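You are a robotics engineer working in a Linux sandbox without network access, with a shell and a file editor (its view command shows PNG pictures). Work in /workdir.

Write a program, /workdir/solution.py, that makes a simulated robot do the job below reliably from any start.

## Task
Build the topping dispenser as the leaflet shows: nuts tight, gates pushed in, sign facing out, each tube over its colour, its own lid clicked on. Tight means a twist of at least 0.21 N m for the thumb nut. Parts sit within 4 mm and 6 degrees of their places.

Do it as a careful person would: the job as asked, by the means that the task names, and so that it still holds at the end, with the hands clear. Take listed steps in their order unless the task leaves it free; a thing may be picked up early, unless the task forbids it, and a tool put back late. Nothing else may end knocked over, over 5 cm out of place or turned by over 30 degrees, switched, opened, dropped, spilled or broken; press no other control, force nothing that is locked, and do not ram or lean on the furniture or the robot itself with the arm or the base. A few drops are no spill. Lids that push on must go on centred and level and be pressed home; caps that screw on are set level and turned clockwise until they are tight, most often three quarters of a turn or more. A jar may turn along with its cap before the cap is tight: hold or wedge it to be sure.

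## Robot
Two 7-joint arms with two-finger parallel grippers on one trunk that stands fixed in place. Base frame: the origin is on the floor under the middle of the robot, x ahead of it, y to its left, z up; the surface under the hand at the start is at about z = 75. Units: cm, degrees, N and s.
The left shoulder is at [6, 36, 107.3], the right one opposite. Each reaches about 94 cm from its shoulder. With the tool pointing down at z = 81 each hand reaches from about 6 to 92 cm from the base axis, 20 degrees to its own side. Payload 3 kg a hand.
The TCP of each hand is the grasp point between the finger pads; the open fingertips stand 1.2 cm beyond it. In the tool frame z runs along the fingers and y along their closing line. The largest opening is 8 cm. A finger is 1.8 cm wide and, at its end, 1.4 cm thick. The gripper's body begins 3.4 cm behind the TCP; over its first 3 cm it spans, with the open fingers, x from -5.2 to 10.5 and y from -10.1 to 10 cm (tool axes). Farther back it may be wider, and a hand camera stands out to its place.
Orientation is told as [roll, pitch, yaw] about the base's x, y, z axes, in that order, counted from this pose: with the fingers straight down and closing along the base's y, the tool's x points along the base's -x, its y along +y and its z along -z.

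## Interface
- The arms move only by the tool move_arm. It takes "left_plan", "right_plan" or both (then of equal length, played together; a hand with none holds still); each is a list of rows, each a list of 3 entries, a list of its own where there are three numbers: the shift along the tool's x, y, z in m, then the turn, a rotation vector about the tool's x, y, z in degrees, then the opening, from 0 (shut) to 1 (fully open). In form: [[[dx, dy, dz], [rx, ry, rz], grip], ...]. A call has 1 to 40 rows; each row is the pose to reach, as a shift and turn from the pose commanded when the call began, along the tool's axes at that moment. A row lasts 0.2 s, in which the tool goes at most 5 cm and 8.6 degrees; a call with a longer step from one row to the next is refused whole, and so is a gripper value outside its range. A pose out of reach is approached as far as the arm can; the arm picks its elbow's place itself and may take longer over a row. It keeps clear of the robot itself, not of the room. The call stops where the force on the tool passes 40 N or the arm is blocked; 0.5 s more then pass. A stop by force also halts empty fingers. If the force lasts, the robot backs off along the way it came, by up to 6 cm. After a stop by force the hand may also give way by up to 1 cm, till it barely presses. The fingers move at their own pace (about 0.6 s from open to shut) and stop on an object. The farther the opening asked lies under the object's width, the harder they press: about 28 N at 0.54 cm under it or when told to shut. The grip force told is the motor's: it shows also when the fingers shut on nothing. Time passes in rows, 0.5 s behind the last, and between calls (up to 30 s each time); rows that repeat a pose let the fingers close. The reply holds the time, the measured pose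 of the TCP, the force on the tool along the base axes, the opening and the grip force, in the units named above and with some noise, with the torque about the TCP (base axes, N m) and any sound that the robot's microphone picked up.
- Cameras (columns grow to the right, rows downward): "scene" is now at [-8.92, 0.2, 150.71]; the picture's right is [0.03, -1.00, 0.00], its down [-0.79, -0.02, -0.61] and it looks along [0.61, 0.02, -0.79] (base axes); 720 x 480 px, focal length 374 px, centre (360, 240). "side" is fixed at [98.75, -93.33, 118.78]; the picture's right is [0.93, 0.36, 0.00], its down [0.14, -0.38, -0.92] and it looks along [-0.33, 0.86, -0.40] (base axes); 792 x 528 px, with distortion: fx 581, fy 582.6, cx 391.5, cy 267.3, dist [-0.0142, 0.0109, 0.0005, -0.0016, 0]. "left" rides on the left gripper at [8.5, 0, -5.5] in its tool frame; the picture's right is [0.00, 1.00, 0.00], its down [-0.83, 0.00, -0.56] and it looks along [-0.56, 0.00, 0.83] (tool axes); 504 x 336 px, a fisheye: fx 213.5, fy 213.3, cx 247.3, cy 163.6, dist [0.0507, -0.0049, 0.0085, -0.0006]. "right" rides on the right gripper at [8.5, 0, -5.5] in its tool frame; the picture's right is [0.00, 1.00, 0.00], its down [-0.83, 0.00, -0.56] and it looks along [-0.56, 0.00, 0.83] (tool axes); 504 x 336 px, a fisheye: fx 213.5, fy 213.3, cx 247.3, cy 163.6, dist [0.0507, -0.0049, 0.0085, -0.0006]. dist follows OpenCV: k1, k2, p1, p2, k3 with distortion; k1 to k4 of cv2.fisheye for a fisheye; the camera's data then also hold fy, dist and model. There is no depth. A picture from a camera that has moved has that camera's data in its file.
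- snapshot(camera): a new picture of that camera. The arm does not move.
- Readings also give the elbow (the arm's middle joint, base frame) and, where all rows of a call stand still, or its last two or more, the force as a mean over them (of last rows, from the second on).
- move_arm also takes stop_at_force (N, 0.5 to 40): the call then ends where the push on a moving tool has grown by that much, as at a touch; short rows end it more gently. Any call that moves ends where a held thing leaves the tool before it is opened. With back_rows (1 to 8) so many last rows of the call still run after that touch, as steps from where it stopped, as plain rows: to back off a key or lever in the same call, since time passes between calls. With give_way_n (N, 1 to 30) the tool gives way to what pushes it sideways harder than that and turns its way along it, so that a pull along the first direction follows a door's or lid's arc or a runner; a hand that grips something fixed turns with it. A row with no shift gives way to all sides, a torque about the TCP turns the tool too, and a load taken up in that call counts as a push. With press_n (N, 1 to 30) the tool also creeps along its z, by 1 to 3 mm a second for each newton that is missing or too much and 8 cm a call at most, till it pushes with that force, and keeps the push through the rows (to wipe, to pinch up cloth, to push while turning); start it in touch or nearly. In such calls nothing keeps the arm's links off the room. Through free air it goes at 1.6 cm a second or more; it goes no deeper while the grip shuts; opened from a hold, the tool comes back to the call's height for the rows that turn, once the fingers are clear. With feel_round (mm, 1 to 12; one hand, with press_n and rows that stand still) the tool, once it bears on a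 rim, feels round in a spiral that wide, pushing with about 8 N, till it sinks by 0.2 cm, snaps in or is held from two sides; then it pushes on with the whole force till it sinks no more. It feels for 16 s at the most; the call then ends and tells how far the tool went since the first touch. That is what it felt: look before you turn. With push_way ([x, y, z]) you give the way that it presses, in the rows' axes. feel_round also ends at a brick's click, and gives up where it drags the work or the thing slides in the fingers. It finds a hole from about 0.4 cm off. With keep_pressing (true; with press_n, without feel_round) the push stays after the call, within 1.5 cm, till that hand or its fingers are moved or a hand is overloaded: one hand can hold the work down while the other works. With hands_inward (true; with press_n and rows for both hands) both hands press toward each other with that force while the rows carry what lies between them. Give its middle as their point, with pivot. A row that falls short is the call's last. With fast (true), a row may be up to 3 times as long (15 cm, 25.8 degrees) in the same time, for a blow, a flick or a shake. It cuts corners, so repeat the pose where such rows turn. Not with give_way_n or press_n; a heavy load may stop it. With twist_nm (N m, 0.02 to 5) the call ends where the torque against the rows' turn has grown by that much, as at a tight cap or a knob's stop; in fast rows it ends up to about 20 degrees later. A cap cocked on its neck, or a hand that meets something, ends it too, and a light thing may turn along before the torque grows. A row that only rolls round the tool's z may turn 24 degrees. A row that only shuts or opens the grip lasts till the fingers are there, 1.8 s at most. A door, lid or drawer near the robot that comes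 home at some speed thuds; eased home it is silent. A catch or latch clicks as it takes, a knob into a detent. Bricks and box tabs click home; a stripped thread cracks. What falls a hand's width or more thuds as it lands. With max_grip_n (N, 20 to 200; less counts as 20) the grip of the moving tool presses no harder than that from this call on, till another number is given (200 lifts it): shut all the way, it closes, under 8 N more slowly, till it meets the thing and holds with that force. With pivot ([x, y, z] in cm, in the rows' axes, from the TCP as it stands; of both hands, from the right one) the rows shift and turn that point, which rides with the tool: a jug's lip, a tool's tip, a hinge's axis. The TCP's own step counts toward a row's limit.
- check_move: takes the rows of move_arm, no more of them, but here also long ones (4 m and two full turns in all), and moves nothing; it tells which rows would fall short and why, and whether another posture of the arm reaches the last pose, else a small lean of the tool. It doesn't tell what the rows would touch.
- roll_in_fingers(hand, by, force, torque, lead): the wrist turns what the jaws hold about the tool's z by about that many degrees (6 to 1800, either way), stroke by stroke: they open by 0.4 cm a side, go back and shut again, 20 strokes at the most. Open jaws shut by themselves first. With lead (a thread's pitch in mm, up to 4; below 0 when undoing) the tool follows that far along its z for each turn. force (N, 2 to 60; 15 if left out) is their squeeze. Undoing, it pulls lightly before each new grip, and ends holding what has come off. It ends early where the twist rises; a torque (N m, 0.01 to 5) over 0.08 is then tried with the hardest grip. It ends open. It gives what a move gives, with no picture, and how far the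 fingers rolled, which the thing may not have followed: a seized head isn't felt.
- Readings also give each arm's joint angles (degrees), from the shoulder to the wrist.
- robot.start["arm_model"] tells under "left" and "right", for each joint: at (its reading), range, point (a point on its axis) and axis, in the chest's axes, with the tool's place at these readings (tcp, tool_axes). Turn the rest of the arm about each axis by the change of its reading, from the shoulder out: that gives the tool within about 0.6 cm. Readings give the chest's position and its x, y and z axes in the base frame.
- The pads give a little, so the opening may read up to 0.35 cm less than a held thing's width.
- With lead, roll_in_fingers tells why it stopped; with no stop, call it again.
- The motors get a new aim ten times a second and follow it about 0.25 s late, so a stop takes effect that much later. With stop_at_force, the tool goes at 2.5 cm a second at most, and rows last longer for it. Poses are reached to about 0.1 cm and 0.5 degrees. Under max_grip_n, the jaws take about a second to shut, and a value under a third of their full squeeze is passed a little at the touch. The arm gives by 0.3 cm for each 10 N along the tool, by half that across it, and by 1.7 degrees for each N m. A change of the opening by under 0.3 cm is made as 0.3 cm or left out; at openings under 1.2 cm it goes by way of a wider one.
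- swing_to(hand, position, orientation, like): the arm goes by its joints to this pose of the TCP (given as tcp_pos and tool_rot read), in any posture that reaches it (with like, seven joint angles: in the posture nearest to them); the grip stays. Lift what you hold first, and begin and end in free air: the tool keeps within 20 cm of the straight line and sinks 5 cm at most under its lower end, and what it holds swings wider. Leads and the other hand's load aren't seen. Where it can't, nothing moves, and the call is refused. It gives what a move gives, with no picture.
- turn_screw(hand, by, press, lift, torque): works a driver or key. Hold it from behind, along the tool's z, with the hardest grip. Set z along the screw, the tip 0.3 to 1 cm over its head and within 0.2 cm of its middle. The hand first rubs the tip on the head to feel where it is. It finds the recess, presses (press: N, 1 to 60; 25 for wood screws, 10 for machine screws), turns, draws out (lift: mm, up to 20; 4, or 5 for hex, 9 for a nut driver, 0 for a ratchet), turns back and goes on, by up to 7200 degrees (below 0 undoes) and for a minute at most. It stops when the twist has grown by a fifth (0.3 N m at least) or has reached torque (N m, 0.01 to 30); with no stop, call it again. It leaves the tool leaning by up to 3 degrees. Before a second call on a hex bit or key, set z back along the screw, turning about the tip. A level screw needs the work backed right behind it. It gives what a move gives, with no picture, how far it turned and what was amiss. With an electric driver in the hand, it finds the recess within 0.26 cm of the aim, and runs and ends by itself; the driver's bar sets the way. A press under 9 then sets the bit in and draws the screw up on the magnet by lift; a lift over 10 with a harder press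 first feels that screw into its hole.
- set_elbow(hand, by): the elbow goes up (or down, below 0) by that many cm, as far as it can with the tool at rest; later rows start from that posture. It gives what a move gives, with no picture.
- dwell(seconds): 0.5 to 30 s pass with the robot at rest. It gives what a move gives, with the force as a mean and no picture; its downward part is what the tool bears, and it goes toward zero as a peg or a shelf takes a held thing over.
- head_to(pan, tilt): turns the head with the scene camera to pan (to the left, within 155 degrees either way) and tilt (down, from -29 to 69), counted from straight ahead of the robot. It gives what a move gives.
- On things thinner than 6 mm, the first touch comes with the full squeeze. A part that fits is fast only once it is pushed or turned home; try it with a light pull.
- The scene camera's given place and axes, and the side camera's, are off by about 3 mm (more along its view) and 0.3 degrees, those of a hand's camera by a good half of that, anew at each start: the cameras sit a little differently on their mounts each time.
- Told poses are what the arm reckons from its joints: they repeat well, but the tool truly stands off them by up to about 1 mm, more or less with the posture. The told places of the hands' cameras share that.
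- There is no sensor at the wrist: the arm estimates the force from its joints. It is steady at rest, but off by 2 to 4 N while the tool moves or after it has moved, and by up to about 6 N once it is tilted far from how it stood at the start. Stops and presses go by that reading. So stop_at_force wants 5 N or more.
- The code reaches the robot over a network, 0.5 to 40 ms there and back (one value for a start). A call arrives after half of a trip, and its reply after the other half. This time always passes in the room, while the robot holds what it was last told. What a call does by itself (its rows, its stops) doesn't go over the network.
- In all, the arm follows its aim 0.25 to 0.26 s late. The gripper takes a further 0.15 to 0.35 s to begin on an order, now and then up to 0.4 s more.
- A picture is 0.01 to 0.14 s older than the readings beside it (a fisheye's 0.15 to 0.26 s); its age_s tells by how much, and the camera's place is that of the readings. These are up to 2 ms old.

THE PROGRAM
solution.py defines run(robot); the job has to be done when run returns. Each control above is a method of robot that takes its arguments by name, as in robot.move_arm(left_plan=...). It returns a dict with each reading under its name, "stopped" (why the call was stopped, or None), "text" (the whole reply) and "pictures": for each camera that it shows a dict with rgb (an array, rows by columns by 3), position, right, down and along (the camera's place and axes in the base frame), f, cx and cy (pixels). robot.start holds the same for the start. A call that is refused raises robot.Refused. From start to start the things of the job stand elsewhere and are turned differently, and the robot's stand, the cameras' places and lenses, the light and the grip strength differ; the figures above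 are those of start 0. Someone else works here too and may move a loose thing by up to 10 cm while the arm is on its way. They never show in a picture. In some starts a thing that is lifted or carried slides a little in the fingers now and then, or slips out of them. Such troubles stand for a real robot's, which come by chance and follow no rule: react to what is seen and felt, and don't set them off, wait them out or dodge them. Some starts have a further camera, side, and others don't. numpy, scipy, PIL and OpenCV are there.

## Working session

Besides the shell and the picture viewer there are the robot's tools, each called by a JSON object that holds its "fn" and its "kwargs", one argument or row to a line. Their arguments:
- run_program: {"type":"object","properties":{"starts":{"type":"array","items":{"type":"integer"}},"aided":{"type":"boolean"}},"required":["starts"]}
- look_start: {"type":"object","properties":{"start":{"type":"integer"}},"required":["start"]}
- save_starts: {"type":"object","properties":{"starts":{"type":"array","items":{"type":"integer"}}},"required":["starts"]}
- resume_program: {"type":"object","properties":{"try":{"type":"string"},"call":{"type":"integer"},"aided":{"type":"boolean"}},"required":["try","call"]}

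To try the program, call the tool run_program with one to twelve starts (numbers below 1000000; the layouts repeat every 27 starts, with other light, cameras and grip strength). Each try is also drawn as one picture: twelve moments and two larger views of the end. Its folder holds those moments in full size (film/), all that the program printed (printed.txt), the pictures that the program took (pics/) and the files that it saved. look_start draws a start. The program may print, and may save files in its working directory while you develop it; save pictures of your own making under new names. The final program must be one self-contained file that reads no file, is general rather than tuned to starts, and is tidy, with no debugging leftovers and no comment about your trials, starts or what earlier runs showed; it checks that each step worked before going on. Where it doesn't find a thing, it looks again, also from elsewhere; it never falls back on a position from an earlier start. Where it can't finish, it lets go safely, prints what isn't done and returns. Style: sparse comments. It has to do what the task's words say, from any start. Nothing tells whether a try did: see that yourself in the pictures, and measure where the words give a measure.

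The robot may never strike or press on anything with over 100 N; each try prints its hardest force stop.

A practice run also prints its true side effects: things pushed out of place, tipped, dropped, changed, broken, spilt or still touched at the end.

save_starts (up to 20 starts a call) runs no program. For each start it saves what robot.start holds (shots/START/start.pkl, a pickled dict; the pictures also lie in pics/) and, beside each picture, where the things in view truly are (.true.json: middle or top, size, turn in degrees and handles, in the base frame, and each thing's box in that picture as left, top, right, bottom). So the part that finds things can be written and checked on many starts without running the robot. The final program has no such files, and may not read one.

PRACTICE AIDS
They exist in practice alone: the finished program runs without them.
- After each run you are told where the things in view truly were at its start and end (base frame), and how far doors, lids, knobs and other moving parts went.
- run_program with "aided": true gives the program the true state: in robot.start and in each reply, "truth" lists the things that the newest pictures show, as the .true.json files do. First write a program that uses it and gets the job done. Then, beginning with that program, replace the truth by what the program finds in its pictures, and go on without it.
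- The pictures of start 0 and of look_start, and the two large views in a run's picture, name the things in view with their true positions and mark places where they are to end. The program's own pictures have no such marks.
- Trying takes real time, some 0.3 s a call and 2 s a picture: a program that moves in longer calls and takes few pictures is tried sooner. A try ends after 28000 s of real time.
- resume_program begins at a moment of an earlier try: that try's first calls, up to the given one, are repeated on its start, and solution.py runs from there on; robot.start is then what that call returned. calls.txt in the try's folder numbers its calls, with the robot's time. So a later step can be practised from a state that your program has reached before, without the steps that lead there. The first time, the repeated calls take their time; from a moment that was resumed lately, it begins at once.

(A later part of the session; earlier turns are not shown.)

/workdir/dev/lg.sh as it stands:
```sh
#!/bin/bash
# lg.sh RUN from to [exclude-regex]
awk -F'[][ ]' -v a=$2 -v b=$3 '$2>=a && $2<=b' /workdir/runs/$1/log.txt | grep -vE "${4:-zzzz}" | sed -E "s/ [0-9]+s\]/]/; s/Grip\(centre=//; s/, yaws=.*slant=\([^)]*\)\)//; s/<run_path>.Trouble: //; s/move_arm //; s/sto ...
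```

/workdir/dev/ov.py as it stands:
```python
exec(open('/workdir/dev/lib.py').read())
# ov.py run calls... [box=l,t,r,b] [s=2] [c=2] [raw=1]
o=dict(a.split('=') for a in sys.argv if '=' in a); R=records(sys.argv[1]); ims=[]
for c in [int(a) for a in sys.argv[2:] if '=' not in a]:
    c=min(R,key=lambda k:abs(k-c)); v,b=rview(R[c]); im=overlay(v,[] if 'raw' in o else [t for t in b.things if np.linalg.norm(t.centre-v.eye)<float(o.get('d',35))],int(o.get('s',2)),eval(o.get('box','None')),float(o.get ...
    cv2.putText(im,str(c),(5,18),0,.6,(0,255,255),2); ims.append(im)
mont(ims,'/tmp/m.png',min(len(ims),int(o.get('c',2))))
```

```bash
cd /workdir && W=200 dev/lg.sh 037_start112 1130 1400 "snapshot|stop: 7|max_grip|swing_to|refit (stand|bridge)" | sed -E 's/stops so far: [0-9]+, the hardest at [0-9]+ N//' | head -90
```

```text
[1131] {stop: 7} left [52.21, 10.22, 80.4] F [-2.8, 5.8, 0.3] gap 7.92  | stopped in row 7 (left hand): the force on the tool changed by as much as was asked; the c
[1131] sign 1 -0.52 0.62 6.22 [([-2.8, 5.8, 0.3]), ([ 1.7, -5.9, 0. ])]
[1134] {stop: 7} left [50.84, 10.05, 80.41] F [-2.3, 5.1, 0.2] gap 7.94  | stopped in row 7 (left hand): the force on the tool changed by as much as was asked; the 
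[1134] sign 1 0.52 0.63 5.87 [([-2.3, 5.1, 0.2]), ([ 2.3, -5.7, 1.1])]
[1138] refit sign (54.48 -3.43 78.45|107.6 t0.2) [ 0. -0. -0.05 0.18 0.06 0. ] 0.52
[1140] {stop: 7} left [51.34, 10.55, 81.26] F [-4.4, 11.9, -0.7] gap 7.85 
[1140] sign -1 0.00 0.03 12.90 [([-4.4, 11.9, -0.7]), ([ 4.3, -12.5, 0.2])]
[1142] {stop: 7} left [51.33, 10.27, 80.64] F [-1.9, 4.0, -1.2] gap 7.94  | stopped in row 7 (left hand): the force on the tool changed by as much as was asked; the
[1142] sign -1 0.00 0.69 5.30 [([-1.9, 4. , -1.2]), ([ 2.6, -5.7, 0.7])]
[1145] {stop: 7} left [51.66, 10.21, 80.71] F [-5.2, 6.0, -0.8] gap 7.92  | stopped in row 6 (left hand): the force on the tool changed by as much as was asked; the
[1145] sign -1 -0.13 0.76 7.67 [([-5.2, 6. , -0.8]), ([ 3.1, -7.5, 0.2])]
[1148] {stop: 7} left [51.28, 10.32, 80.65] F [-2.7, 6.2, 1.2] gap 7.92  | stopped in row 7 (left hand): the force on the tool changed by as much as was asked; the 
[1148] sign -1 0.13 0.70 7.05 [([-2.7, 6.2, 1.2]), ([ 2.6, -6.9, 0.5])]
[1151] {stop: 7} left [51.85, 10.44, 80.62] F [-0.9, 5.0, -0.7] gap 7.92  | stopped in row 8 (left hand): the force on the tool changed by as much as was asked; the
[1151] sign -1 -0.26 0.67 5.66 [([-0.9, 5. , -0.7]), ([ 2.8, -5.7, 0.4])]
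[1154] {stop: 7} left [51.23, 10.16, 80.57] F [-2.6, 7.4, -0.9] gap 7.90  | stopped in row 7 (left hand): the force on the tool changed by as much as was asked; the
[1154] sign -1 0.26 0.62 8.21 [([-2.6, 7.4, -0.9]), ([ 4.9, -7.4, -0.3])]
[1157] {stop: 7} left [51.92, 10.43, 80.62] F [-1.5, 4.9, -0.5] gap 7.92  | stopped in row 7 (left hand): the force on the tool changed by as much as was asked; the
[1157] sign -1 -0.39 0.67 6.85 [([-1.5, 4.9, -0.5]), ([ 3.2, -8. , -1.4])]
[1160] {stop: 7} left [50.95, 10.22, 80.55] F [-2.4, 5.9, -0.4] gap 7.94  | stopped in row 8 (left hand): the force on the tool changed by as much as was asked; the
[1160] sign -1 0.39 0.60 5.66 [([-2.4, 5.9, -0.4]), ([ 1.6, -4.7, -0.3])]
[1163] {stop: 7} left [52.02, 10.49, 80.76] F [-3.0, 4.4, -0.6] gap 7.94  | stopped in row 5 (left hand): the force on the tool changed by as much as was asked; the
[1163] sign -1 -0.52 0.81 5.94 [([-3. , 4.4, -0.6]), ([ 1.4, -6.7, 1.2])]
[1166] {stop: 7} left [50.83, 10.11, 80.54] F [-3.5, 5.2, -1.1] gap 7.92  | stopped in row 8 (left hand): the force on the tool changed by as much as was asked; the
[1166] sign -1 0.52 0.59 6.71 [([-3.5, 5.2, -1.1]), ([ 3.4, -6.6, 0. ])]
[1170] refit sign (54.45 -3.34 78.52|107.6 t0.7) [-0.03 0.09 0.02 0.66 0.21 0. ] 0.46
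[1172] {stop: 7} left [51.5, 10.25, 80.11] F [-2.8, 4.8, -2.8] gap 7.94  | stopped in row 7 (left hand): the force on the tool changed by as much as was asked; the 
[1172] sign 1 0.00 0.63 5.42 [([-2.8, 4.8, -2.8]), ([ 2.5, -4.7, 0.7])]
[1175] {stop: 7} left [51.58, 10.25, 80.15] F [-2.0, 5.5, -1.8] gap 7.94  | stopped in row 7 (left hand): the force on the tool changed by as much as was asked; the
[1175] sign 1 -0.13 0.67 6.35 [([-2. , 5.5, -1.8]), ([ 4.2, -5.8, -0.2])]
[1178] {stop: 7} left [51.38, 10.16, 79.93] F [-2.1, 6.6, -1.6] gap 7.92  | stopped in row 8 (right hand): the force on the tool changed by as much as was asked; th
[1178] sign 1 0.13 0.45 7.05 [([-2.1, 6.6, -1.6]), ([ 4.3, -6. , 1.2])]
[1181] {stop: 7} left [51.81, 10.21, 80.18] F [-3.4, 4.8, 1.1] gap 7.92  | stopped in row 7 (left hand): the force on the tool changed by as much as was asked; the 
[1181] sign 1 -0.26 0.70 7.05 [([-3.4, 4.8, 1.1]), ([ 4.3, -7.7, 0. ])]
[1184] {stop: 7} left [51.06, 10.0, 80.27] F [-3.5, 4.6, -1.9] gap 7.94  | stopped in row 6 (left hand): the force on the tool changed by as much as was asked; the 
[1184] sign 1 0.26 0.79 6.82 [([-3.5, 4.6, -1.9]), ([ 4.3, -7.1, -0.1])]
[1187] {stop: 7} left [52.01, 10.17, 80.19] F [-3.0, 6.5, -0.3] gap 7.92  | stopped in row 7 (left hand): the force on the tool changed by as much as was asked; the
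[1187] sign 1 -0.39 0.71 6.53 [([-3. , 6.5, -0.3]), ([ 3. , -5.3, 1. ])]
[1190] {stop: 7} left [51.0, 10.07, 80.12] F [-1.8, 4.8, -1.6] gap 7.94  | stopped in row 8 (left hand): the force on the tool changed by as much as was asked; the 
[1190] sign 1 0.39 0.64 5.58 [([-1.8, 4.8, -1.6]), ([ 3.2, -5.2, 0.3])]
[1193] {stop: 7} left [52.2, 10.41, 80.17] F [-0.9, 3.5, -2.1] gap 7.94  | stopped in row 7 (left hand): the force on the tool changed by as much as was asked; the 
[1193] sign 1 -0.52 0.69 5.32 [([-0.9, 3.5, -2.1]), ([ 2.5, -6.5, -0.3])]
[1196] {stop: 7} left [50.87, 9.86, 80.17] F [-3.1, 4.6, -1.9] gap 7.92  | stopped in row 6 (left hand): the force on the tool changed by as much as was asked; the 
[1196] sign 1 0.52 0.69 5.75 [([-3.1, 4.6, -1.9]), ([ 3. , -5.3, 0.9])]
[1201] refit sign (66.20 1.10 77.37|98.3 t1.3) [-0.01 0.04 0.07 1.27 0.18 -0. ] 0.45
[1203] {stop: 7} left [65.41, 14.99, 78.06] F [-3.3, 12.8, -3.8] gap 7.85 
[1203] sign 1 0.00 0.03 13.36 [([-3.3, 12.8, -3.8]), ([ 2.6, -13.2, -0.6])]
[1205] {stop: 7} left [65.37, 15.3, 78.35] F [-3.3, 12.0, -3.7] gap 7.85 
[1205] sign 1 0.00 -0.02 13.14 [([-3.3, 12. , -3.7]), ([ 3.2, -13.6, -0.1])]
[1206] {stop: 9} left [65.39, 15.16, 78.09] F [-2.7, 12.9, -3.1] gap 7.85 
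[1208] sticks out [ 0.31 0.65 0. 0. 0. -1.08] 0.53
[1211] TROUBLE the sign isnt in its clips
[1240] refit sign holder (66.02 1.03 75.00|99.3 t0.0) [-0.18 -0.02 0. 0. 0. 1.04] 0.56
[1240] labels [(-0.022713521437591914), (-0.4465427322188583)]
[1240] refit sign (66.04 0.94 75.60|99.3 t0.0) [ 0.02 -0.1 0. 0. 0. -0.04] 0.47
[1247] refit sign (66.04 0.94 75.60|99.3 t0.0) [0. 0. 0. 0. 0. 0.] 0.34
[1248] {stop: 8} left [64.87, 16.06, 78.32] F [-1.5, 1.0, -0.5] gap 8.00 
[1249] squeeze 0.50 -0.65 [8.0, 7.96]
[1250] squeeze 0.20 0.36 [8.0, 7.94]
[1251] squeeze 0 2.83 [7.96, 7.92]
[1252] squeeze -0.10 5.57 [7.9, 7.88]
[1253] squeeze -0.20 9.57 [7.87, 7.83]
[1257] refit sign (54.06 -3.92 78.45|105.4 t0.3) [ 0.01 -0.04 -0.05 0.25 0.07 -0. ] 0.49
[1259] {stop: 7} left [51.56, 9.92, 80.38] F [-2.4, 5.2, -1.0] gap 7.92  | stopped in row 6 (left hand): the force on the tool changed by as much as was asked; the 
[1259] sign 1 0.00 0.72 6.33 [([-2.4, 5.2, -1. ]), ([ 3.1, -6.3, 1.4])]
[1262] {stop: 7} left [51.7, 9.92, 80.38] F [-1.8, 6.0, -1.4] gap 7.92  | stopped in row 6 (left hand): the force on the tool changed by as much as was asked; the c
[1262] sign 1 -0.13 0.72 7.08 [([-1.8, 6. , -1.4]), ([ 2.4, -7.5, -0.3])]
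[1265] {stop: 7} left [51.4, 9.81, 80.38] F [-2.1, 7.6, -1.3] gap 7.92  | stopped in row 7 (left hand): the force on the tool changed by as much as was asked; the c
[1265] sign 1 0.13 0.72 8.05 [([-2.1, 7.6, -1.3]), ([ 3.7, -7.4, 0.8])]
[1268] {stop: 7} left [51.87, 10.09, 80.33] F [-2.3, 7.2, 0.4] gap 7.92  | stopped in row 7 (left hand): the force on the tool changed by as much as was asked; the 
[1268] sign 1 -0.26 0.67 8.05 [([-2.3, 7.2, 0.4]), ([ 2.7, -8.2, -0.4])]
[1271] {stop: 7} left [51.23, 9.84, 80.3] F [-2.0, 5.7, -1.5] gap 7.92  | stopped in row 8 (left hand): the force on the tool changed by as much as was asked; the c
[1271] sign 1 0.26 0.64 6.85 [([-2. , 5.7, -1.5]), ([ 3.2, -7. , 0. ])]
[1274] {stop: 7} left [52.1, 9.87, 79.77] F [-2.9, 14.3, -2.1] gap 7.83 
[1274] sign 1 -0.39 0.11 15.65 [([-2.9, 14.3, -2.1]), ([ 3.8, -16.1, 2.1])]
[1276] {stop: 7} left [52.03, 10.24, 79.88] F [-0.3, 5.5, -3.7] gap 7.90  | stopped in row 8 (left hand): the force on the tool changed by as much as was asked; the
[1276] sign 1 0.00 0.23 7.06 [([-0.3, 5.5, -3.7]), ([ 3.1, -8.2, 1.2])]
[1277] {stop: 9} left [51.96, 10.21, 79.57] F [-1.0, 12.5, -1.2] gap 7.85 
[1279] sticks out [ 0. -0.18 0.12 0. 0. 0.4 ] 0.51
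[1283] seated [ 0.28 0.2 -0. -0.81 1.63 -1.27] 0.60
[1283] STEP 22 putting the signs holder back
[1283] take sign holder (66.02 1.03 75.00|99.3 t0.0) right (0, 0, 2.2), width=1.9 lean 15 3.95
[1288] refit sign holder (66.12 1.09 75.00|99.1 t0.0) [ 0.1 0.05 0. 0. 0. -0.22] 0.67
[1290] refit sign holder (66.65 1.28 75.00|99.1 t0.0) [ 0.53 0.2 0. 0. 0. -0.06] 0.49
[1293] {stop: 6} right [66.67, 1.26, 77.13] F [0.4, -3.4, 1.1] gap 3.55 
[1295] gripped 1.81 38.0 [-1.4 -2.6 -1.4] [ 0.02 -0.06 -0.02 -0. 0. 0.13]
[1298] hold [-0.07 0. ] 0.63 gap 1.81
[1299] {stop: 6} right [66.18, 2.67, 77.57] F [0.8, -2.8, -0.5] gap 1.81 
[1300] {stop: 6} right [66.2, 2.69, 77.18] F [0.2, -2.5, 1.5] gap 1.81 
[1302] take sign holder (66.20 2.64 75.00|180.0 t0.0) left (0, 0, 1.95), width=1.9 lean 10 1.41
```

```bash
cd /workdir && grep -E "TROUBLE|STEP" runs/037_*/log.txt | grep -B1 TROUBLE | grep -v "^--" | sed -E 's/runs.037_start//; s/.log.txt//; s/ [0-9]+s\]/]/' | cut -c1-110 | grep -v -E "^(112|113|116)"
```

```text
110:[352] STEP 9 valve body
110:[361] TROUBLE <run_path>.Trouble: there is no way to take the valve body
110:[479] STEP 12 slide gate
110:[510] TROUBLE <run_path>.Trouble: the slide gate has slipped
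115:[36] STEP 1 stand
115:[50] TROUBLE <run_path>.Trouble: the crumb tray has slipped
115:[79] TROUBLE <run_path>.Trouble: the crumb tray has slipped
115:[191] TROUBLE <run_path>.Trouble: the thumb nut has slipped
115:[219] TROUBLE <run_path>.Trouble: the thumb nut has slipped
115:[979] STEP 20 green lid
115:[992] TROUBLE <run_path>.Trouble: the green lid wasn't gripped well
115:[1011] TROUBLE <run_path>.Trouble: there is no way to take the green lid
115:[1021] TROUBLE <run_path>.Trouble: there is no way to take the green lid
115:[1032] TROUBLE <run_path>.Trouble: there is no way to take the green lid
115:[1041] TROUBLE <run_path>.Trouble: there is no way to take the green lid
115:[1050] TROUBLE <run_path>.Trouble: there is no way to take the green lid
117:[36] STEP 1 stand
117:[46] TROUBLE <run_path>.Trouble: the crumb tray wasn't gripped well
118:[35] STEP 2 crumb tray
118:[47] TROUBLE <run_path>.Trouble: the crumb tray has slipped
118:[86] TROUBLE <run_path>.Trouble: the crumb tray has slipped
120:[621] STEP 15 tube
120:[621] TROUBLE <run_path>.Trouble: the right hand has no free way
120:[625] TROUBLE <run_path>.Trouble: the right hand has no free way
121:[510] STEP 12 slide gate
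121:[542] TROUBLE <run_path>.Trouble: the slide gate has slipped
```

```bash
cd /workdir && cat runs/037_start112/printed.txt | tail -5; W=200 dev/lg.sh 037_start112 1040 1110 "snapshot|max_grip|swing_to" | sed -E 's/stops so far: [0-9]+, the hardest at [0-9]+ N//' | grep -E "refit|STEP|sign " | head -30;  W=200 dev/lg.sh 037_start112 1211 1240 "snapshot|max_grip|swing_to"; python dev/ov.py 037_start112 1278 1279 1283 1290 s=2
```

```text
[1042] STEP 21 sign
[1059] refit stand (49.81 -4.91 75.00|107.6 t0.0) [ 0.03 -0.03 0. 0. 0. -0.06] 0.57
[1059] refit bridge (49.07 -5.12 84.40|107.7 t0.0) [-0.03 -0.14 0. 0. 0. -0.04] 0.54
[1066] refit sign holder (36.35 -9.53 75.00|120.1 t0.0) [0.06 0.05 0. 0. 0. 0.14] 0.60
[1066] refit sign (36.39 -9.53 75.60|-60.0 t0.0) [ 0.09 0.01 0. 0. -0. 0. ] 0.37
[1066] take sign holder (36.35 -9.53 75.00|-59.9 t0.0) right (0, 0, 2.2), width=1.9 lean 20 13.08
[1068] refit sign holder (36.32 -9.50 75.00|-59.7 t0.0) [-0.03 0.03 0. 0. 0. 0.16] 0.43
[1070] refit sign holder (36.33 -9.51 75.00|-59.8 t0.0) [ 0. -0.01 0. 0. 0. -0.1 ] 0.42
[1092] refit sign holder (66.21 1.05 75.00|98.3 t0.0) [-0. -0.09 0. 0. 0. 0.31] 0.56
[1092] refit sign (66.17 1.02 75.60|98.2 t0.0) [ 0.01 -0.05 0. -0. 0. 0.02] 0.47
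[1099] refit sign (66.17 1.02 75.60|98.2 t0.0) [ 0. -0. 0. 0. 0. 0.] 0.35
[1108] refit sign (54.48 -3.42 78.53|107.6 t0.6) [-0. 0. 0.03 -0.55 -0.18 -0. ] 0.54
[1110] sign 1 0.00 0.77 6.35 [([-1.3, 4.6, -0.6]), ([ 2.6, -7.4, 1.2])]
[1211] TROUBLE the sign isnt in its clips
[1218] refit stand (49.35 -5.18 75.00|105.3 t0.0) [-0.46 -0.27 0. 0. 0. -2.26] 0.54
[1218] refit bridge (48.57 -5.38 84.40|105.4 t0.0) [-0.03 -0.02 0. 0. 0. 0.01] 0.54
[1232] refit stand (49.32 -5.18 75.00|105.4 t0.0) [-0.03 0.01 0. 0. 0. 0.09] 0.56
[1232] refit bridge (48.58 -5.40 84.40|105.5 t0.0) [ 0.03 -0.02 0. 0. 0. -0.01] 0.53
[1240] refit sign holder (66.02 1.03 75.00|99.3 t0.0) [-0.18 -0.02 0. 0. 0. 1.04] 0.56
[1240] labels [(-0.022713521437591914), (-0.4465427322188583)]
[1240] refit sign (66.04 0.94 75.60|99.3 t0.0) [ 0.02 -0.1 0. 0. 0. -0.04] 0.47
```

View /tmp/m.png

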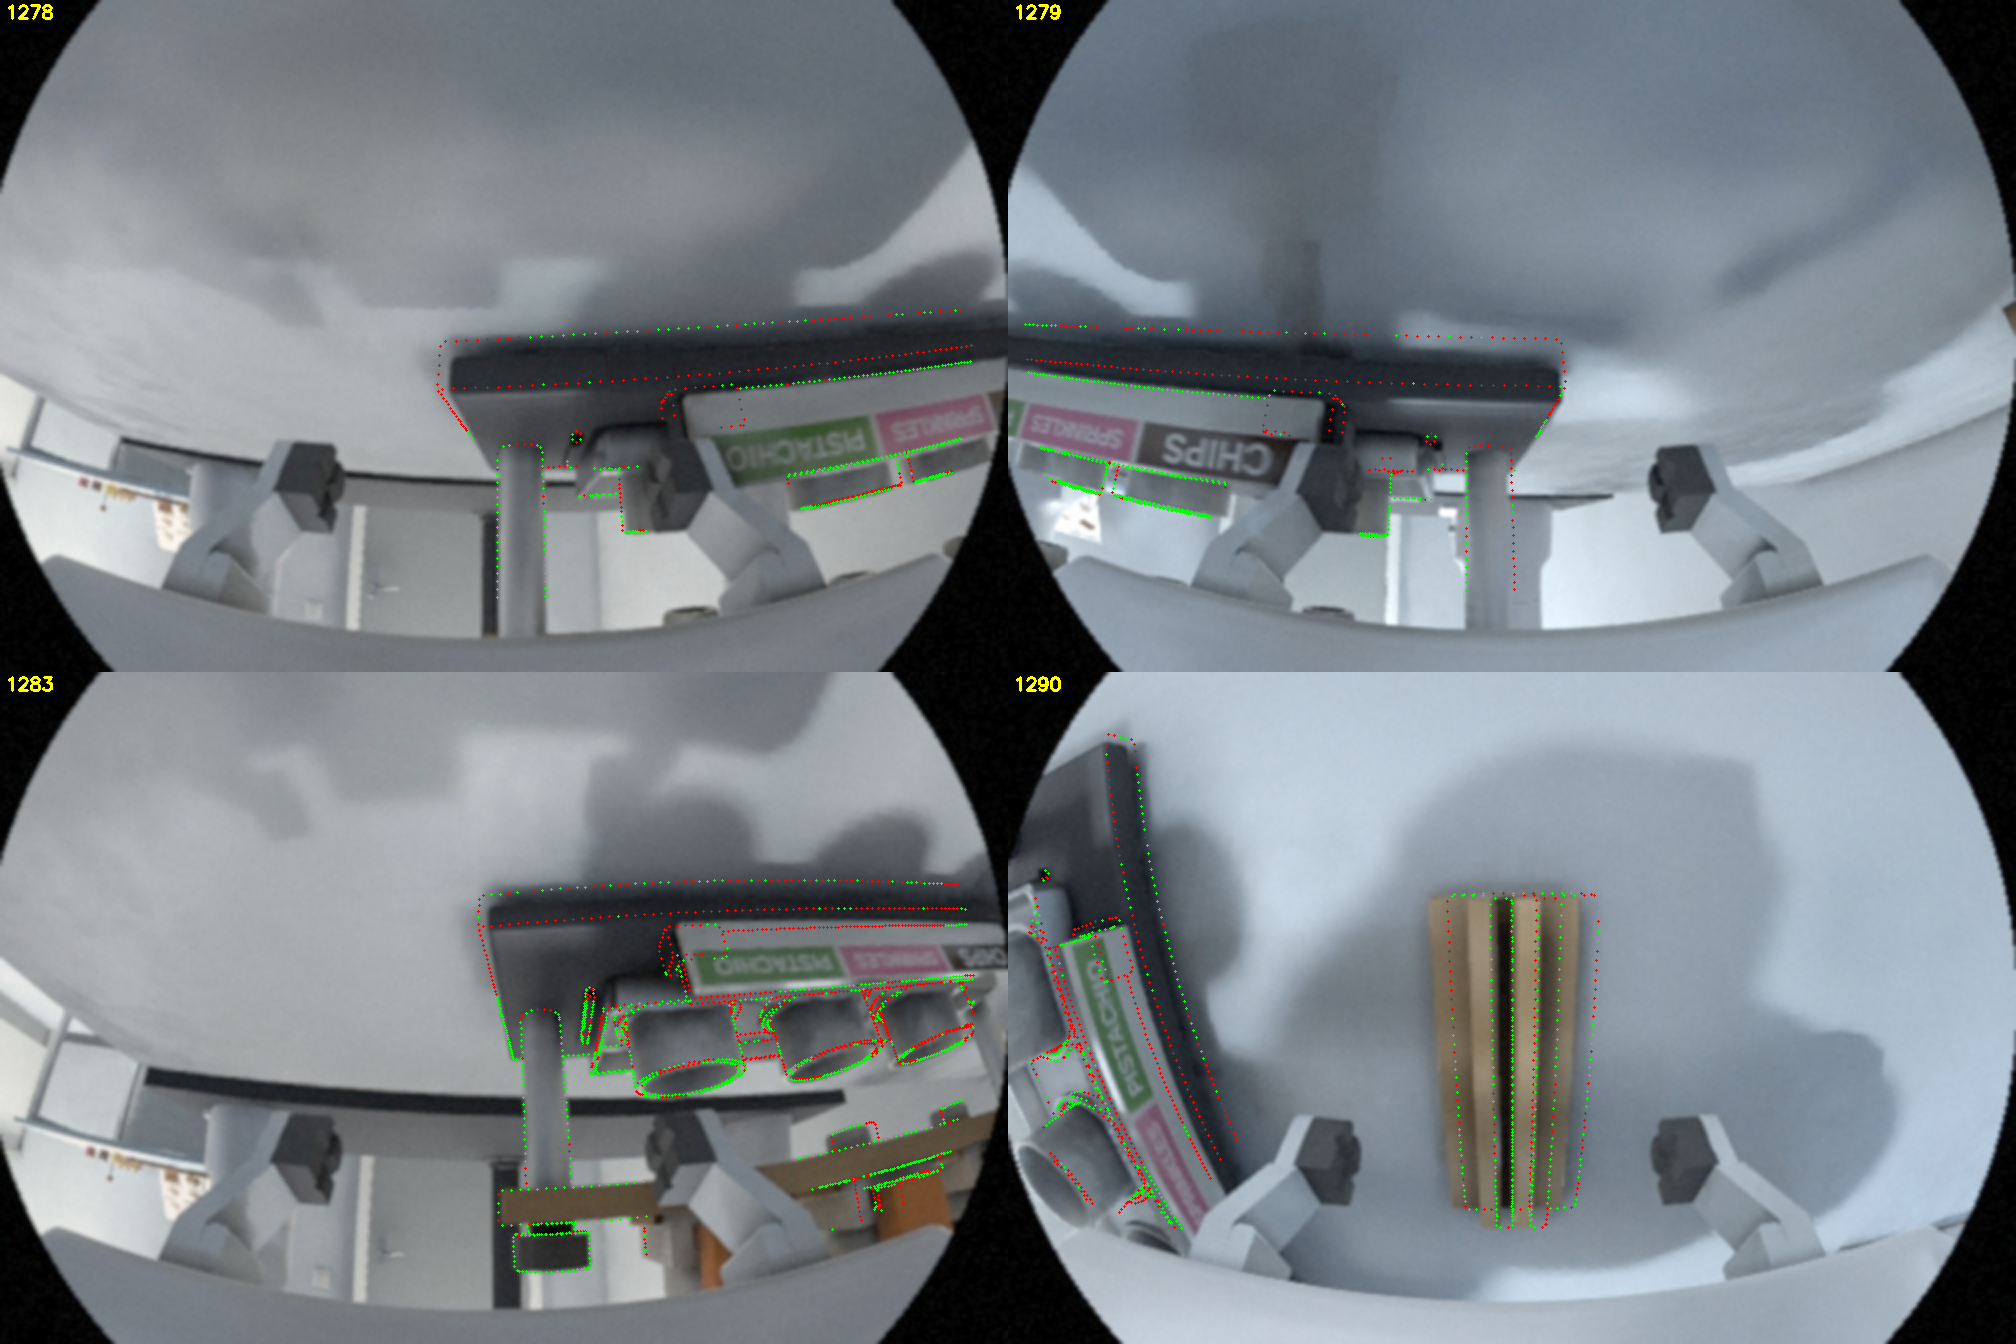

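```bash
cd /workdir && for a in "115 36 52" "115 66 80" "118 35 48" "118 72 87" "117 36 47"; do set -- $a; echo "== $1"; W=190 dev/lg.sh 037_start$1 $2 $3 "snapshot|swing_to|searched|max_grip"; done
```

```text
== 115
[36] refit stand (63.25 -21.25 75.00|-87.4 t0.0) [-0.06 0.02 0. 0. 0. -0.03] 0.56
[36] refit rack (69.72 -54.15 75.00|-89.0 t0.0) [-0.02 0.04 0. 0. 0. 0.1 ] 0.69
[36] refit bridge (75.25 -22.72 75.00|90.3 t0.0) [-0.08 0.04 0. 0. 0. 0.11] 0.56
[36] refit sign holder (64.72 8.21 75.00|94.4 t0.0) [ 0.1 -0.02 0. 0. 0. -0.1 ] 0.48
[36] refit crumb tray (45.53 2.02 75.00|61.5 t0.0) [-0.15 0.01 0. 0. 0. -1.09] 0.60
[36] refit thumb nut (50.44 -35.69 75.00|0.0 t0.0) [-0.04 0.01 0. 0. 0. 0. ] 0.73
[36] refit pink lid (78.78 10.17 75.00|0.0 t0.0) [-0.04 -0.25 0. 0. 0. -0. ] 0.63
[36] refit tube (88.03 -59.07 75.00|0.0 t0.0) [0. 0.03 0. 0. 0. 0.01] 0.67
[36] refit green lid (87.54 -1.58 75.00|0.0 t0.0) [-0.03 -0.14 0. 0. 0. 0. ] 0.61
[36] refit cup (50.14 -16.20 75.00|0.0 t0.0) [-0.02 -0.12 0. 0. 0. 0.03] 0.63
[36] refit valve body (55.74 -48.22 75.00|154.8 t0.0) [-0.02 0.02 0. 0. 0. 0.57] 0.65
[36] refit slide gate (52.08 -75.47 75.00|-88.3 t0.0) [-0.04 -0. 0. 0. 0. 0.23] 0.63
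[36] refit cup (53.13 20.12 75.00|0.0 t0.0) [-0. -0.08 0. 0. 0. 0.01] 0.62
[36] refit tube (68.69 -75.61 75.00|0.0 t0.0) [-0.08 -0. 0. 0. 0. 0. ] 0.63
[36] refit cup (74.90 0.61 75.00|0.0 t0.0) [ 0.05 -0.11 0. 0. 0. 0.01] 0.59
[36] refit valve body (65.51 -45.98 75.65|90.6 t0.0) [-0.04 0.06 0. 0. 0. -0.1 ] 0.63
[36] refit slide gate (51.21 -29.39 75.00|-111.8 t0.0) [-0.1 -0.07 0. 0. 0. -1.19] 0.60
[36] refit thumb nut (44.36 -22.53 75.00|0.0 t0.0) [ 0.07 -0.07 0. 0. 0. 0.01] 0.56
[36] refit tube (44.61 -48.09 75.00|0.0 t0.0) [-0.09 -0.04 0. 0. 0. 0.01] 0.55
[36] refit valve body (87.13 -70.97 75.00|103.0 t0.0) [-0.04 0.13 0. 0. 0. 7.72] 0.61
[36] refit slide gate (47.26 -59.16 75.00|-141.6 t0.0) [-0.08 0. 0. 0. 0. 0.45] 0.65
[36] refit brown lid (85.35 23.98 75.00|-0.0 t0.0) [ 0. -0.01 0. 0. 0. -0. ] 0.41
[36] mount [ 0.19 -0.17 -0.35 -0.12 0.14 0.14] 9
[36] mount [-0.02 0.03 -0.01 0.18 0.1 0.24] 9
[36] STEP 1 stand
[36] stand (63.19 -21.15 75.00|-87.5 t0.0) [(towed, -1, (60.32 -24.89 75.00|-76.5 t0.0)), (swung, 1, (48.00 6.00 75.00|120.0 t0.0))] [crumb tray, thumb nut, cup, slide gate, thumb nut]
[36] take crumb tray (45.51 2.08 75.00|61.9 t0.0) left (0, 3.6, 2.15), width=0.3 lean 0 2.85
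[39] refit crumb tray (45.38 2.12 75.00|61.8 t0.0) [-0.13 0.05 0. 0. 0. -0.04] 0.64
[41] refit crumb tray (45.43 2.15 75.00|61.9 t0.0) [0.05 0.02 0. 0. 0. 0.04] 0.64
[44] {stop: 6} left [48.59, 0.51, 77.17] F [0.3, 0.9, 3.7] gap 1.89 
[48] gripped 0.25 38.1 [-1.2 0.5 2.8] [ 0.06 0.03 0.03 0.03 -0.36 0.04]
[50] {} left [49.64, 2.1, 82.27] F [0.6, 0.7, 1.1] gap 0.00 stopped in row 3 (left hand): the held thing left the tool; the commanded pose is now the measured one
[50] TROUBLE the crumb tray has slipped
== 115
[67] stand (63.21 -21.14 75.00|-87.5 t0.0) [(towed, -1, (60.32 -24.89 75.00|-76.5 t0.0)), (swung, 1, (48.00 6.00 75.00|120.0 t0.0))] [crumb tray, thumb nut, cup, slide gate, thumb nut]
[67] take crumb tray (46.24 1.56 75.00|62.2 t0.0) left (0, 3.6, 2.15), width=0.3 lean 0 2.84
[70] refit crumb tray (46.21 1.50 75.00|61.9 t0.0) [-0.03 -0.06 0. 0. 0. -0.28] 0.64
[72] refit crumb tray (46.23 1.48 75.00|62.0 t0.0) [ 0.02 -0.02 0. 0. 0. 0.09] 0.65
[75] {stop: 6} left [49.43, -0.18, 77.08] F [0.9, 0.1, 1.9] gap 1.89 
[77] gripped 0.25 37.9 [0.1 0.6 1.4] [ 0. -0.08 0.04 0.05 0.09 0.11]
[79] {} left [57.42, 13.61, 82.24] F [0.0, -1.4, 2.1] gap 0.00 stopped in row 10 (left hand): the held thing left the tool; the commanded pose is now the measured one
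[79] TROUBLE the crumb tray has slipped
== 118
[35] refit stand (63.22 7.38 75.00|79.9 t0.0) [ 0.09 0.02 0. 0. 0. -0.1 ] 0.53
[35] refit rack (53.83 39.36 75.00|90.2 t0.0) [ 0. -0.05 0. 0. 0. 0.11] 0.71
[35] refit bridge (49.97 8.44 75.00|90.0 t0.0) [ 0.09 -0.01 0. 0. 0. -0.09] 0.62
[35] refit sign holder (65.23 -22.78 75.00|97.8 t0.0) [ 0.07 0.13 0. 0. 0. -0. ] 0.51
[35] refit crumb tray (82.56 -13.99 75.00|60.7 t0.0) [ 0.03 -0.04 0. 0. 0. -0.24] 0.60
[35] refit pink lid (44.13 -41.77 75.00|-0.0 t0.0) [ 0. 0. 0. 0. 0. -0.] 0.73
[35] refit thumb nut (77.32 2.33 75.00|0.0 t0.0) [ 0.14 -0.03 0. 0. 0. 0.01] 0.67
[35] refit green lid (29.66 -17.49 75.00|-0.0 t0.0) [-0.01 -0. 0. 0. 0. -0. ] 0.69
[35] refit tube (49.52 60.76 75.00|0.0 t0.0) [ 0.01 -0.01 0. 0. 0. 0.01] 0.65
[35] refit valve body (57.66 57.20 75.00|176.4 t0.0) [-0. -0. 0. 0. 0. -0.] 0.66
[35] refit thumb nut (85.67 35.41 75.00|0.0 t0.0) [-0.03 -0.06 0. 0. 0. 0. ] 0.65
[35] refit brown lid (40.51 -12.92 75.00|-0.0 t0.0) [ 0.11 0.07 0. 0. 0. -0.01] 0.57
[35] refit valve body (72.41 47.63 75.00|130.9 t0.0) [ 0.02 -0. 0. 0. 0. 0.06] 0.68
[35] refit slide gate (37.62 46.51 75.00|-148.3 t0.0) [-0. -0.04 0. 0. 0. 1.07] 0.65
[35] refit valve body (64.90 48.14 75.00|177.2 t0.0) [0. 0. 0. 0. 0. 0.04] 0.65
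[35] refit cup (59.60 -37.39 75.00|0.0 t0.0) [-0. -0. 0. 0. 0. 0.01] 0.65
[35] refit cup (55.15 -18.63 75.00|0.0 t0.0) [-0.01 0.04 0. 0. 0. 0. ] 0.62
[35] refit cup (52.39 -27.62 75.00|0.0 t0.0) [0.02 0. 0. 0. 0. 0.01] 0.62
[35] refit tube (49.89 31.22 75.65|-0.0 t0.0) [ 0.03 -0.02 0. 0. 0. -0.01] 0.58
[35] refit tube (69.59 33.91 75.00|-0.0 t0.0) [ 0.04 -0.01 0. 0. 0. -0.01] 0.53
[35] refit slide gate (82.76 15.53 75.00|86.3 t0.0) [ 0.15 0.07 0. 0. 0. -0.81] 0.57
[35] refit slide gate (79.93 28.82 75.00|-124.9 t0.0) [0.06 0.02 0. 0. 0. 0.22] 0.46
[35] mount [ 0.02 -0.02 0.01 -0.27 -0.04 0.04] 9
[35] mount [-0.05 -0. 0.06 -0.17 0.1 -0.07] 9
[35] STEP 1 stand
[35] STEP 2 crumb tray
[35] take crumb tray (82.70 -14.00 75.00|60.6 t0.0) right (0, 3.6, 2.15), width=0.3 lean 0 3.39
[37] refit crumb tray (82.82 -14.11 75.00|60.6 t0.0) [ 0.12 -0.11 0. 0. 0. 0.01] 0.60
[39] refit crumb tray (82.80 -14.10 75.00|60.6 t0.0) [-0.03 0.01 0. 0. 0. -0.03] 0.60
[42] {stop: 6} right [79.63, -12.32, 77.22] F [1.3, 0.8, -1.4] gap 1.86 
[46] gripped 0.27 36.3 [ 2. 0.2 -0.2] [-0.03 0.04 -0.08 0.35 -0.2 -0.02]
[47] {} right [79.65, -12.34, 79.18] F [0.4, 0.4, 0.3] gap 0.00 stopped in row 4 (right hand): the held thing left the tool; the commanded pose is now the measured one
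[47] TROUBLE the crumb tray has slipped
== 118
[73] {stop: 6} right [79.44, -12.23, 77.08] F [0.2, -0.3, 0.1] gap 1.94 
[76] gripped 0.27 35.6 [ 1.9 0.2 -0.1] [-0.01 -0.05 0. -0.33 -0.39 0.07]
[80] hold [ 0.12 -0. ] 0.34 SLID [-0. 0.01 0.73 -0. -0.12 -0. ] 0.45 SLID [ 0.03 0.02 0.64 -2.62 0.04 0.04] 0.46 gap 0.23
[82] hold [ 0. -0.] 0.61 gap 0.23
[86] {} right [58.79, 8.3, 80.15] F [1.6, 1.5, 0.9] gap 0.00 stopped in row 1 (right hand): the held thing left the tool; the commanded pose is now the measured one
[86] TROUBLE the crumb tray has slipped
== 117
[36] refit stand (57.16 -19.03 75.00|-90.5 t0.0) [-0.03 -0.01 0. 0. 0. 0.05] 0.65
[36] refit rack (70.95 -54.42 75.00|-90.1 t0.0) [-0.02 -0.03 0. 0. 0. -0.05] 0.72
[36] refit bridge (70.89 -24.14 75.00|87.2 t0.0) [-0.01 -0.01 0. 0. 0. 0.03] 0.68
[36] refit sign holder (65.34 6.80 75.00|90.8 t0.0) [-0.11 -0.04 0. 0. 0. 0.04] 0.54
[36] refit crumb tray (45.27 5.28 75.00|165.4 t0.0) [ 0.01 -0.04 0. 0. 0. 0.07] 0.59
[36] refit thumb nut (59.39 -40.19 75.00|0.0 t0.0) [-0.01 -0.07 0. 0. 0. 0. ] 0.72
[36] refit pink lid (77.85 13.47 75.00|0.0 t0.0) [-0.07 -0.09 0. 0. 0. 0. ] 0.74
[36] refit green lid (87.35 13.96 75.00|-0.0 t0.0) [-0.06 -0.05 0. 0. 0. -0. ] 0.67
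[36] refit tube (52.22 -75.61 75.00|0.0 t0.0) [-0. -0.01 0. 0. 0. 0.01] 0.67
[36] refit thumb nut (43.98 -26.09 75.00|0.0 t0.0) [ 0.04 -0.01 0. 0. 0. 0. ] 0.65
[36] refit cup (43.03 -17.59 75.00|0.0 t0.0) [ 0. -0.06 0. 0. 0. 0. ] 0.63
[36] refit valve body (40.67 -55.46 75.00|3.5 t0.0) [-0. -0.01 0. 0. 0. 0.51] 0.63
[36] refit tube (73.38 -72.54 75.00|0.0 t0.0) [-0.02 -0.01 0. 0. 0. 0.01] 0.63
[36] refit valve body (52.71 -41.49 75.00|96.1 t0.0) [-0.01 -0.03 0. 0. 0. 0.85] 0.65
[36] refit slide gate (39.41 -33.74 75.00|-113.3 t0.0) [ 0. -0.05 0. 0. 0. 0.41] 0.63
[36] refit slide gate (54.69 -52.88 75.00|-80.8 t0.0) [-0.02 -0.04 0. 0. 0. -0.15] 0.65
[36] refit slide gate (47.77 -62.84 75.00|153.8 t0.0) [ 0. -0. 0. 0. 0. 0.48] 0.60
[36] refit valve body (62.39 -76.64 75.00|156.7 t0.0) [-0. 0. 0. 0. 0. 2.92] 0.61
[36] refit brown lid (78.04 2.09 75.00|0.0 t0.0) [-0.05 -0.04 0. 0. 0. 0. ] 0.62
[36] refit cup (69.61 22.54 75.00|0.0 t0.0) [ 0. -0. 0. 0. 0. 0.01] 0.57
[36] refit tube (74.98 -46.31 75.65|0.0 t0.0) [ 0.02 -0.03 0. 0. 0. 0. ] 0.56
[36] refit cup (75.68 30.03 75.00|0.0 t0.0) [ 0. -0.01 0. 0. 0. 0.01] 0.55
[36] mount [ 0.01 -0.04 -0.02 -0.17 0.1 0.08] 9
[36] mount [ 0.01 0.09 0.04 0.14 0.01 -0.09] 9
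[36] STEP 1 stand
[36] stand (57.18 -19.04 75.00|-90.5 t0.0) [(towed, -1, (54.59 -16.42 75.00|-82.0 t0.0)), (swung, 1, (46.50 16.00 75.00|110.0 t0.0))] [crumb tray, thumb nut, cup]
[36] take crumb tray (45.30 5.27 75.00|165.5 t0.0) right (0, 3.6, 2.15), width=0.3 lean 10 3.34
[38] refit crumb tray (45.40 5.37 75.00|165.4 t0.0) [ 0.1 0.1 0. 0. 0. -0.12] 0.62
[40] refit crumb tray (45.45 5.37 75.00|165.5 t0.0) [ 0.05 -0.01 0. 0. 0. 0.15] 0.61
[43] {stop: 6} right [44.52, 1.87, 77.19] F [-1.0, 0.0, 4.2] gap 1.85 
[45] gripped 1.10 32.1 [-0.6 0.1 3.5] [-0.02 0.02 0. 0.67 0.24 -0.01]
[46] TROUBLE the crumb tray wasnt gripped well
```

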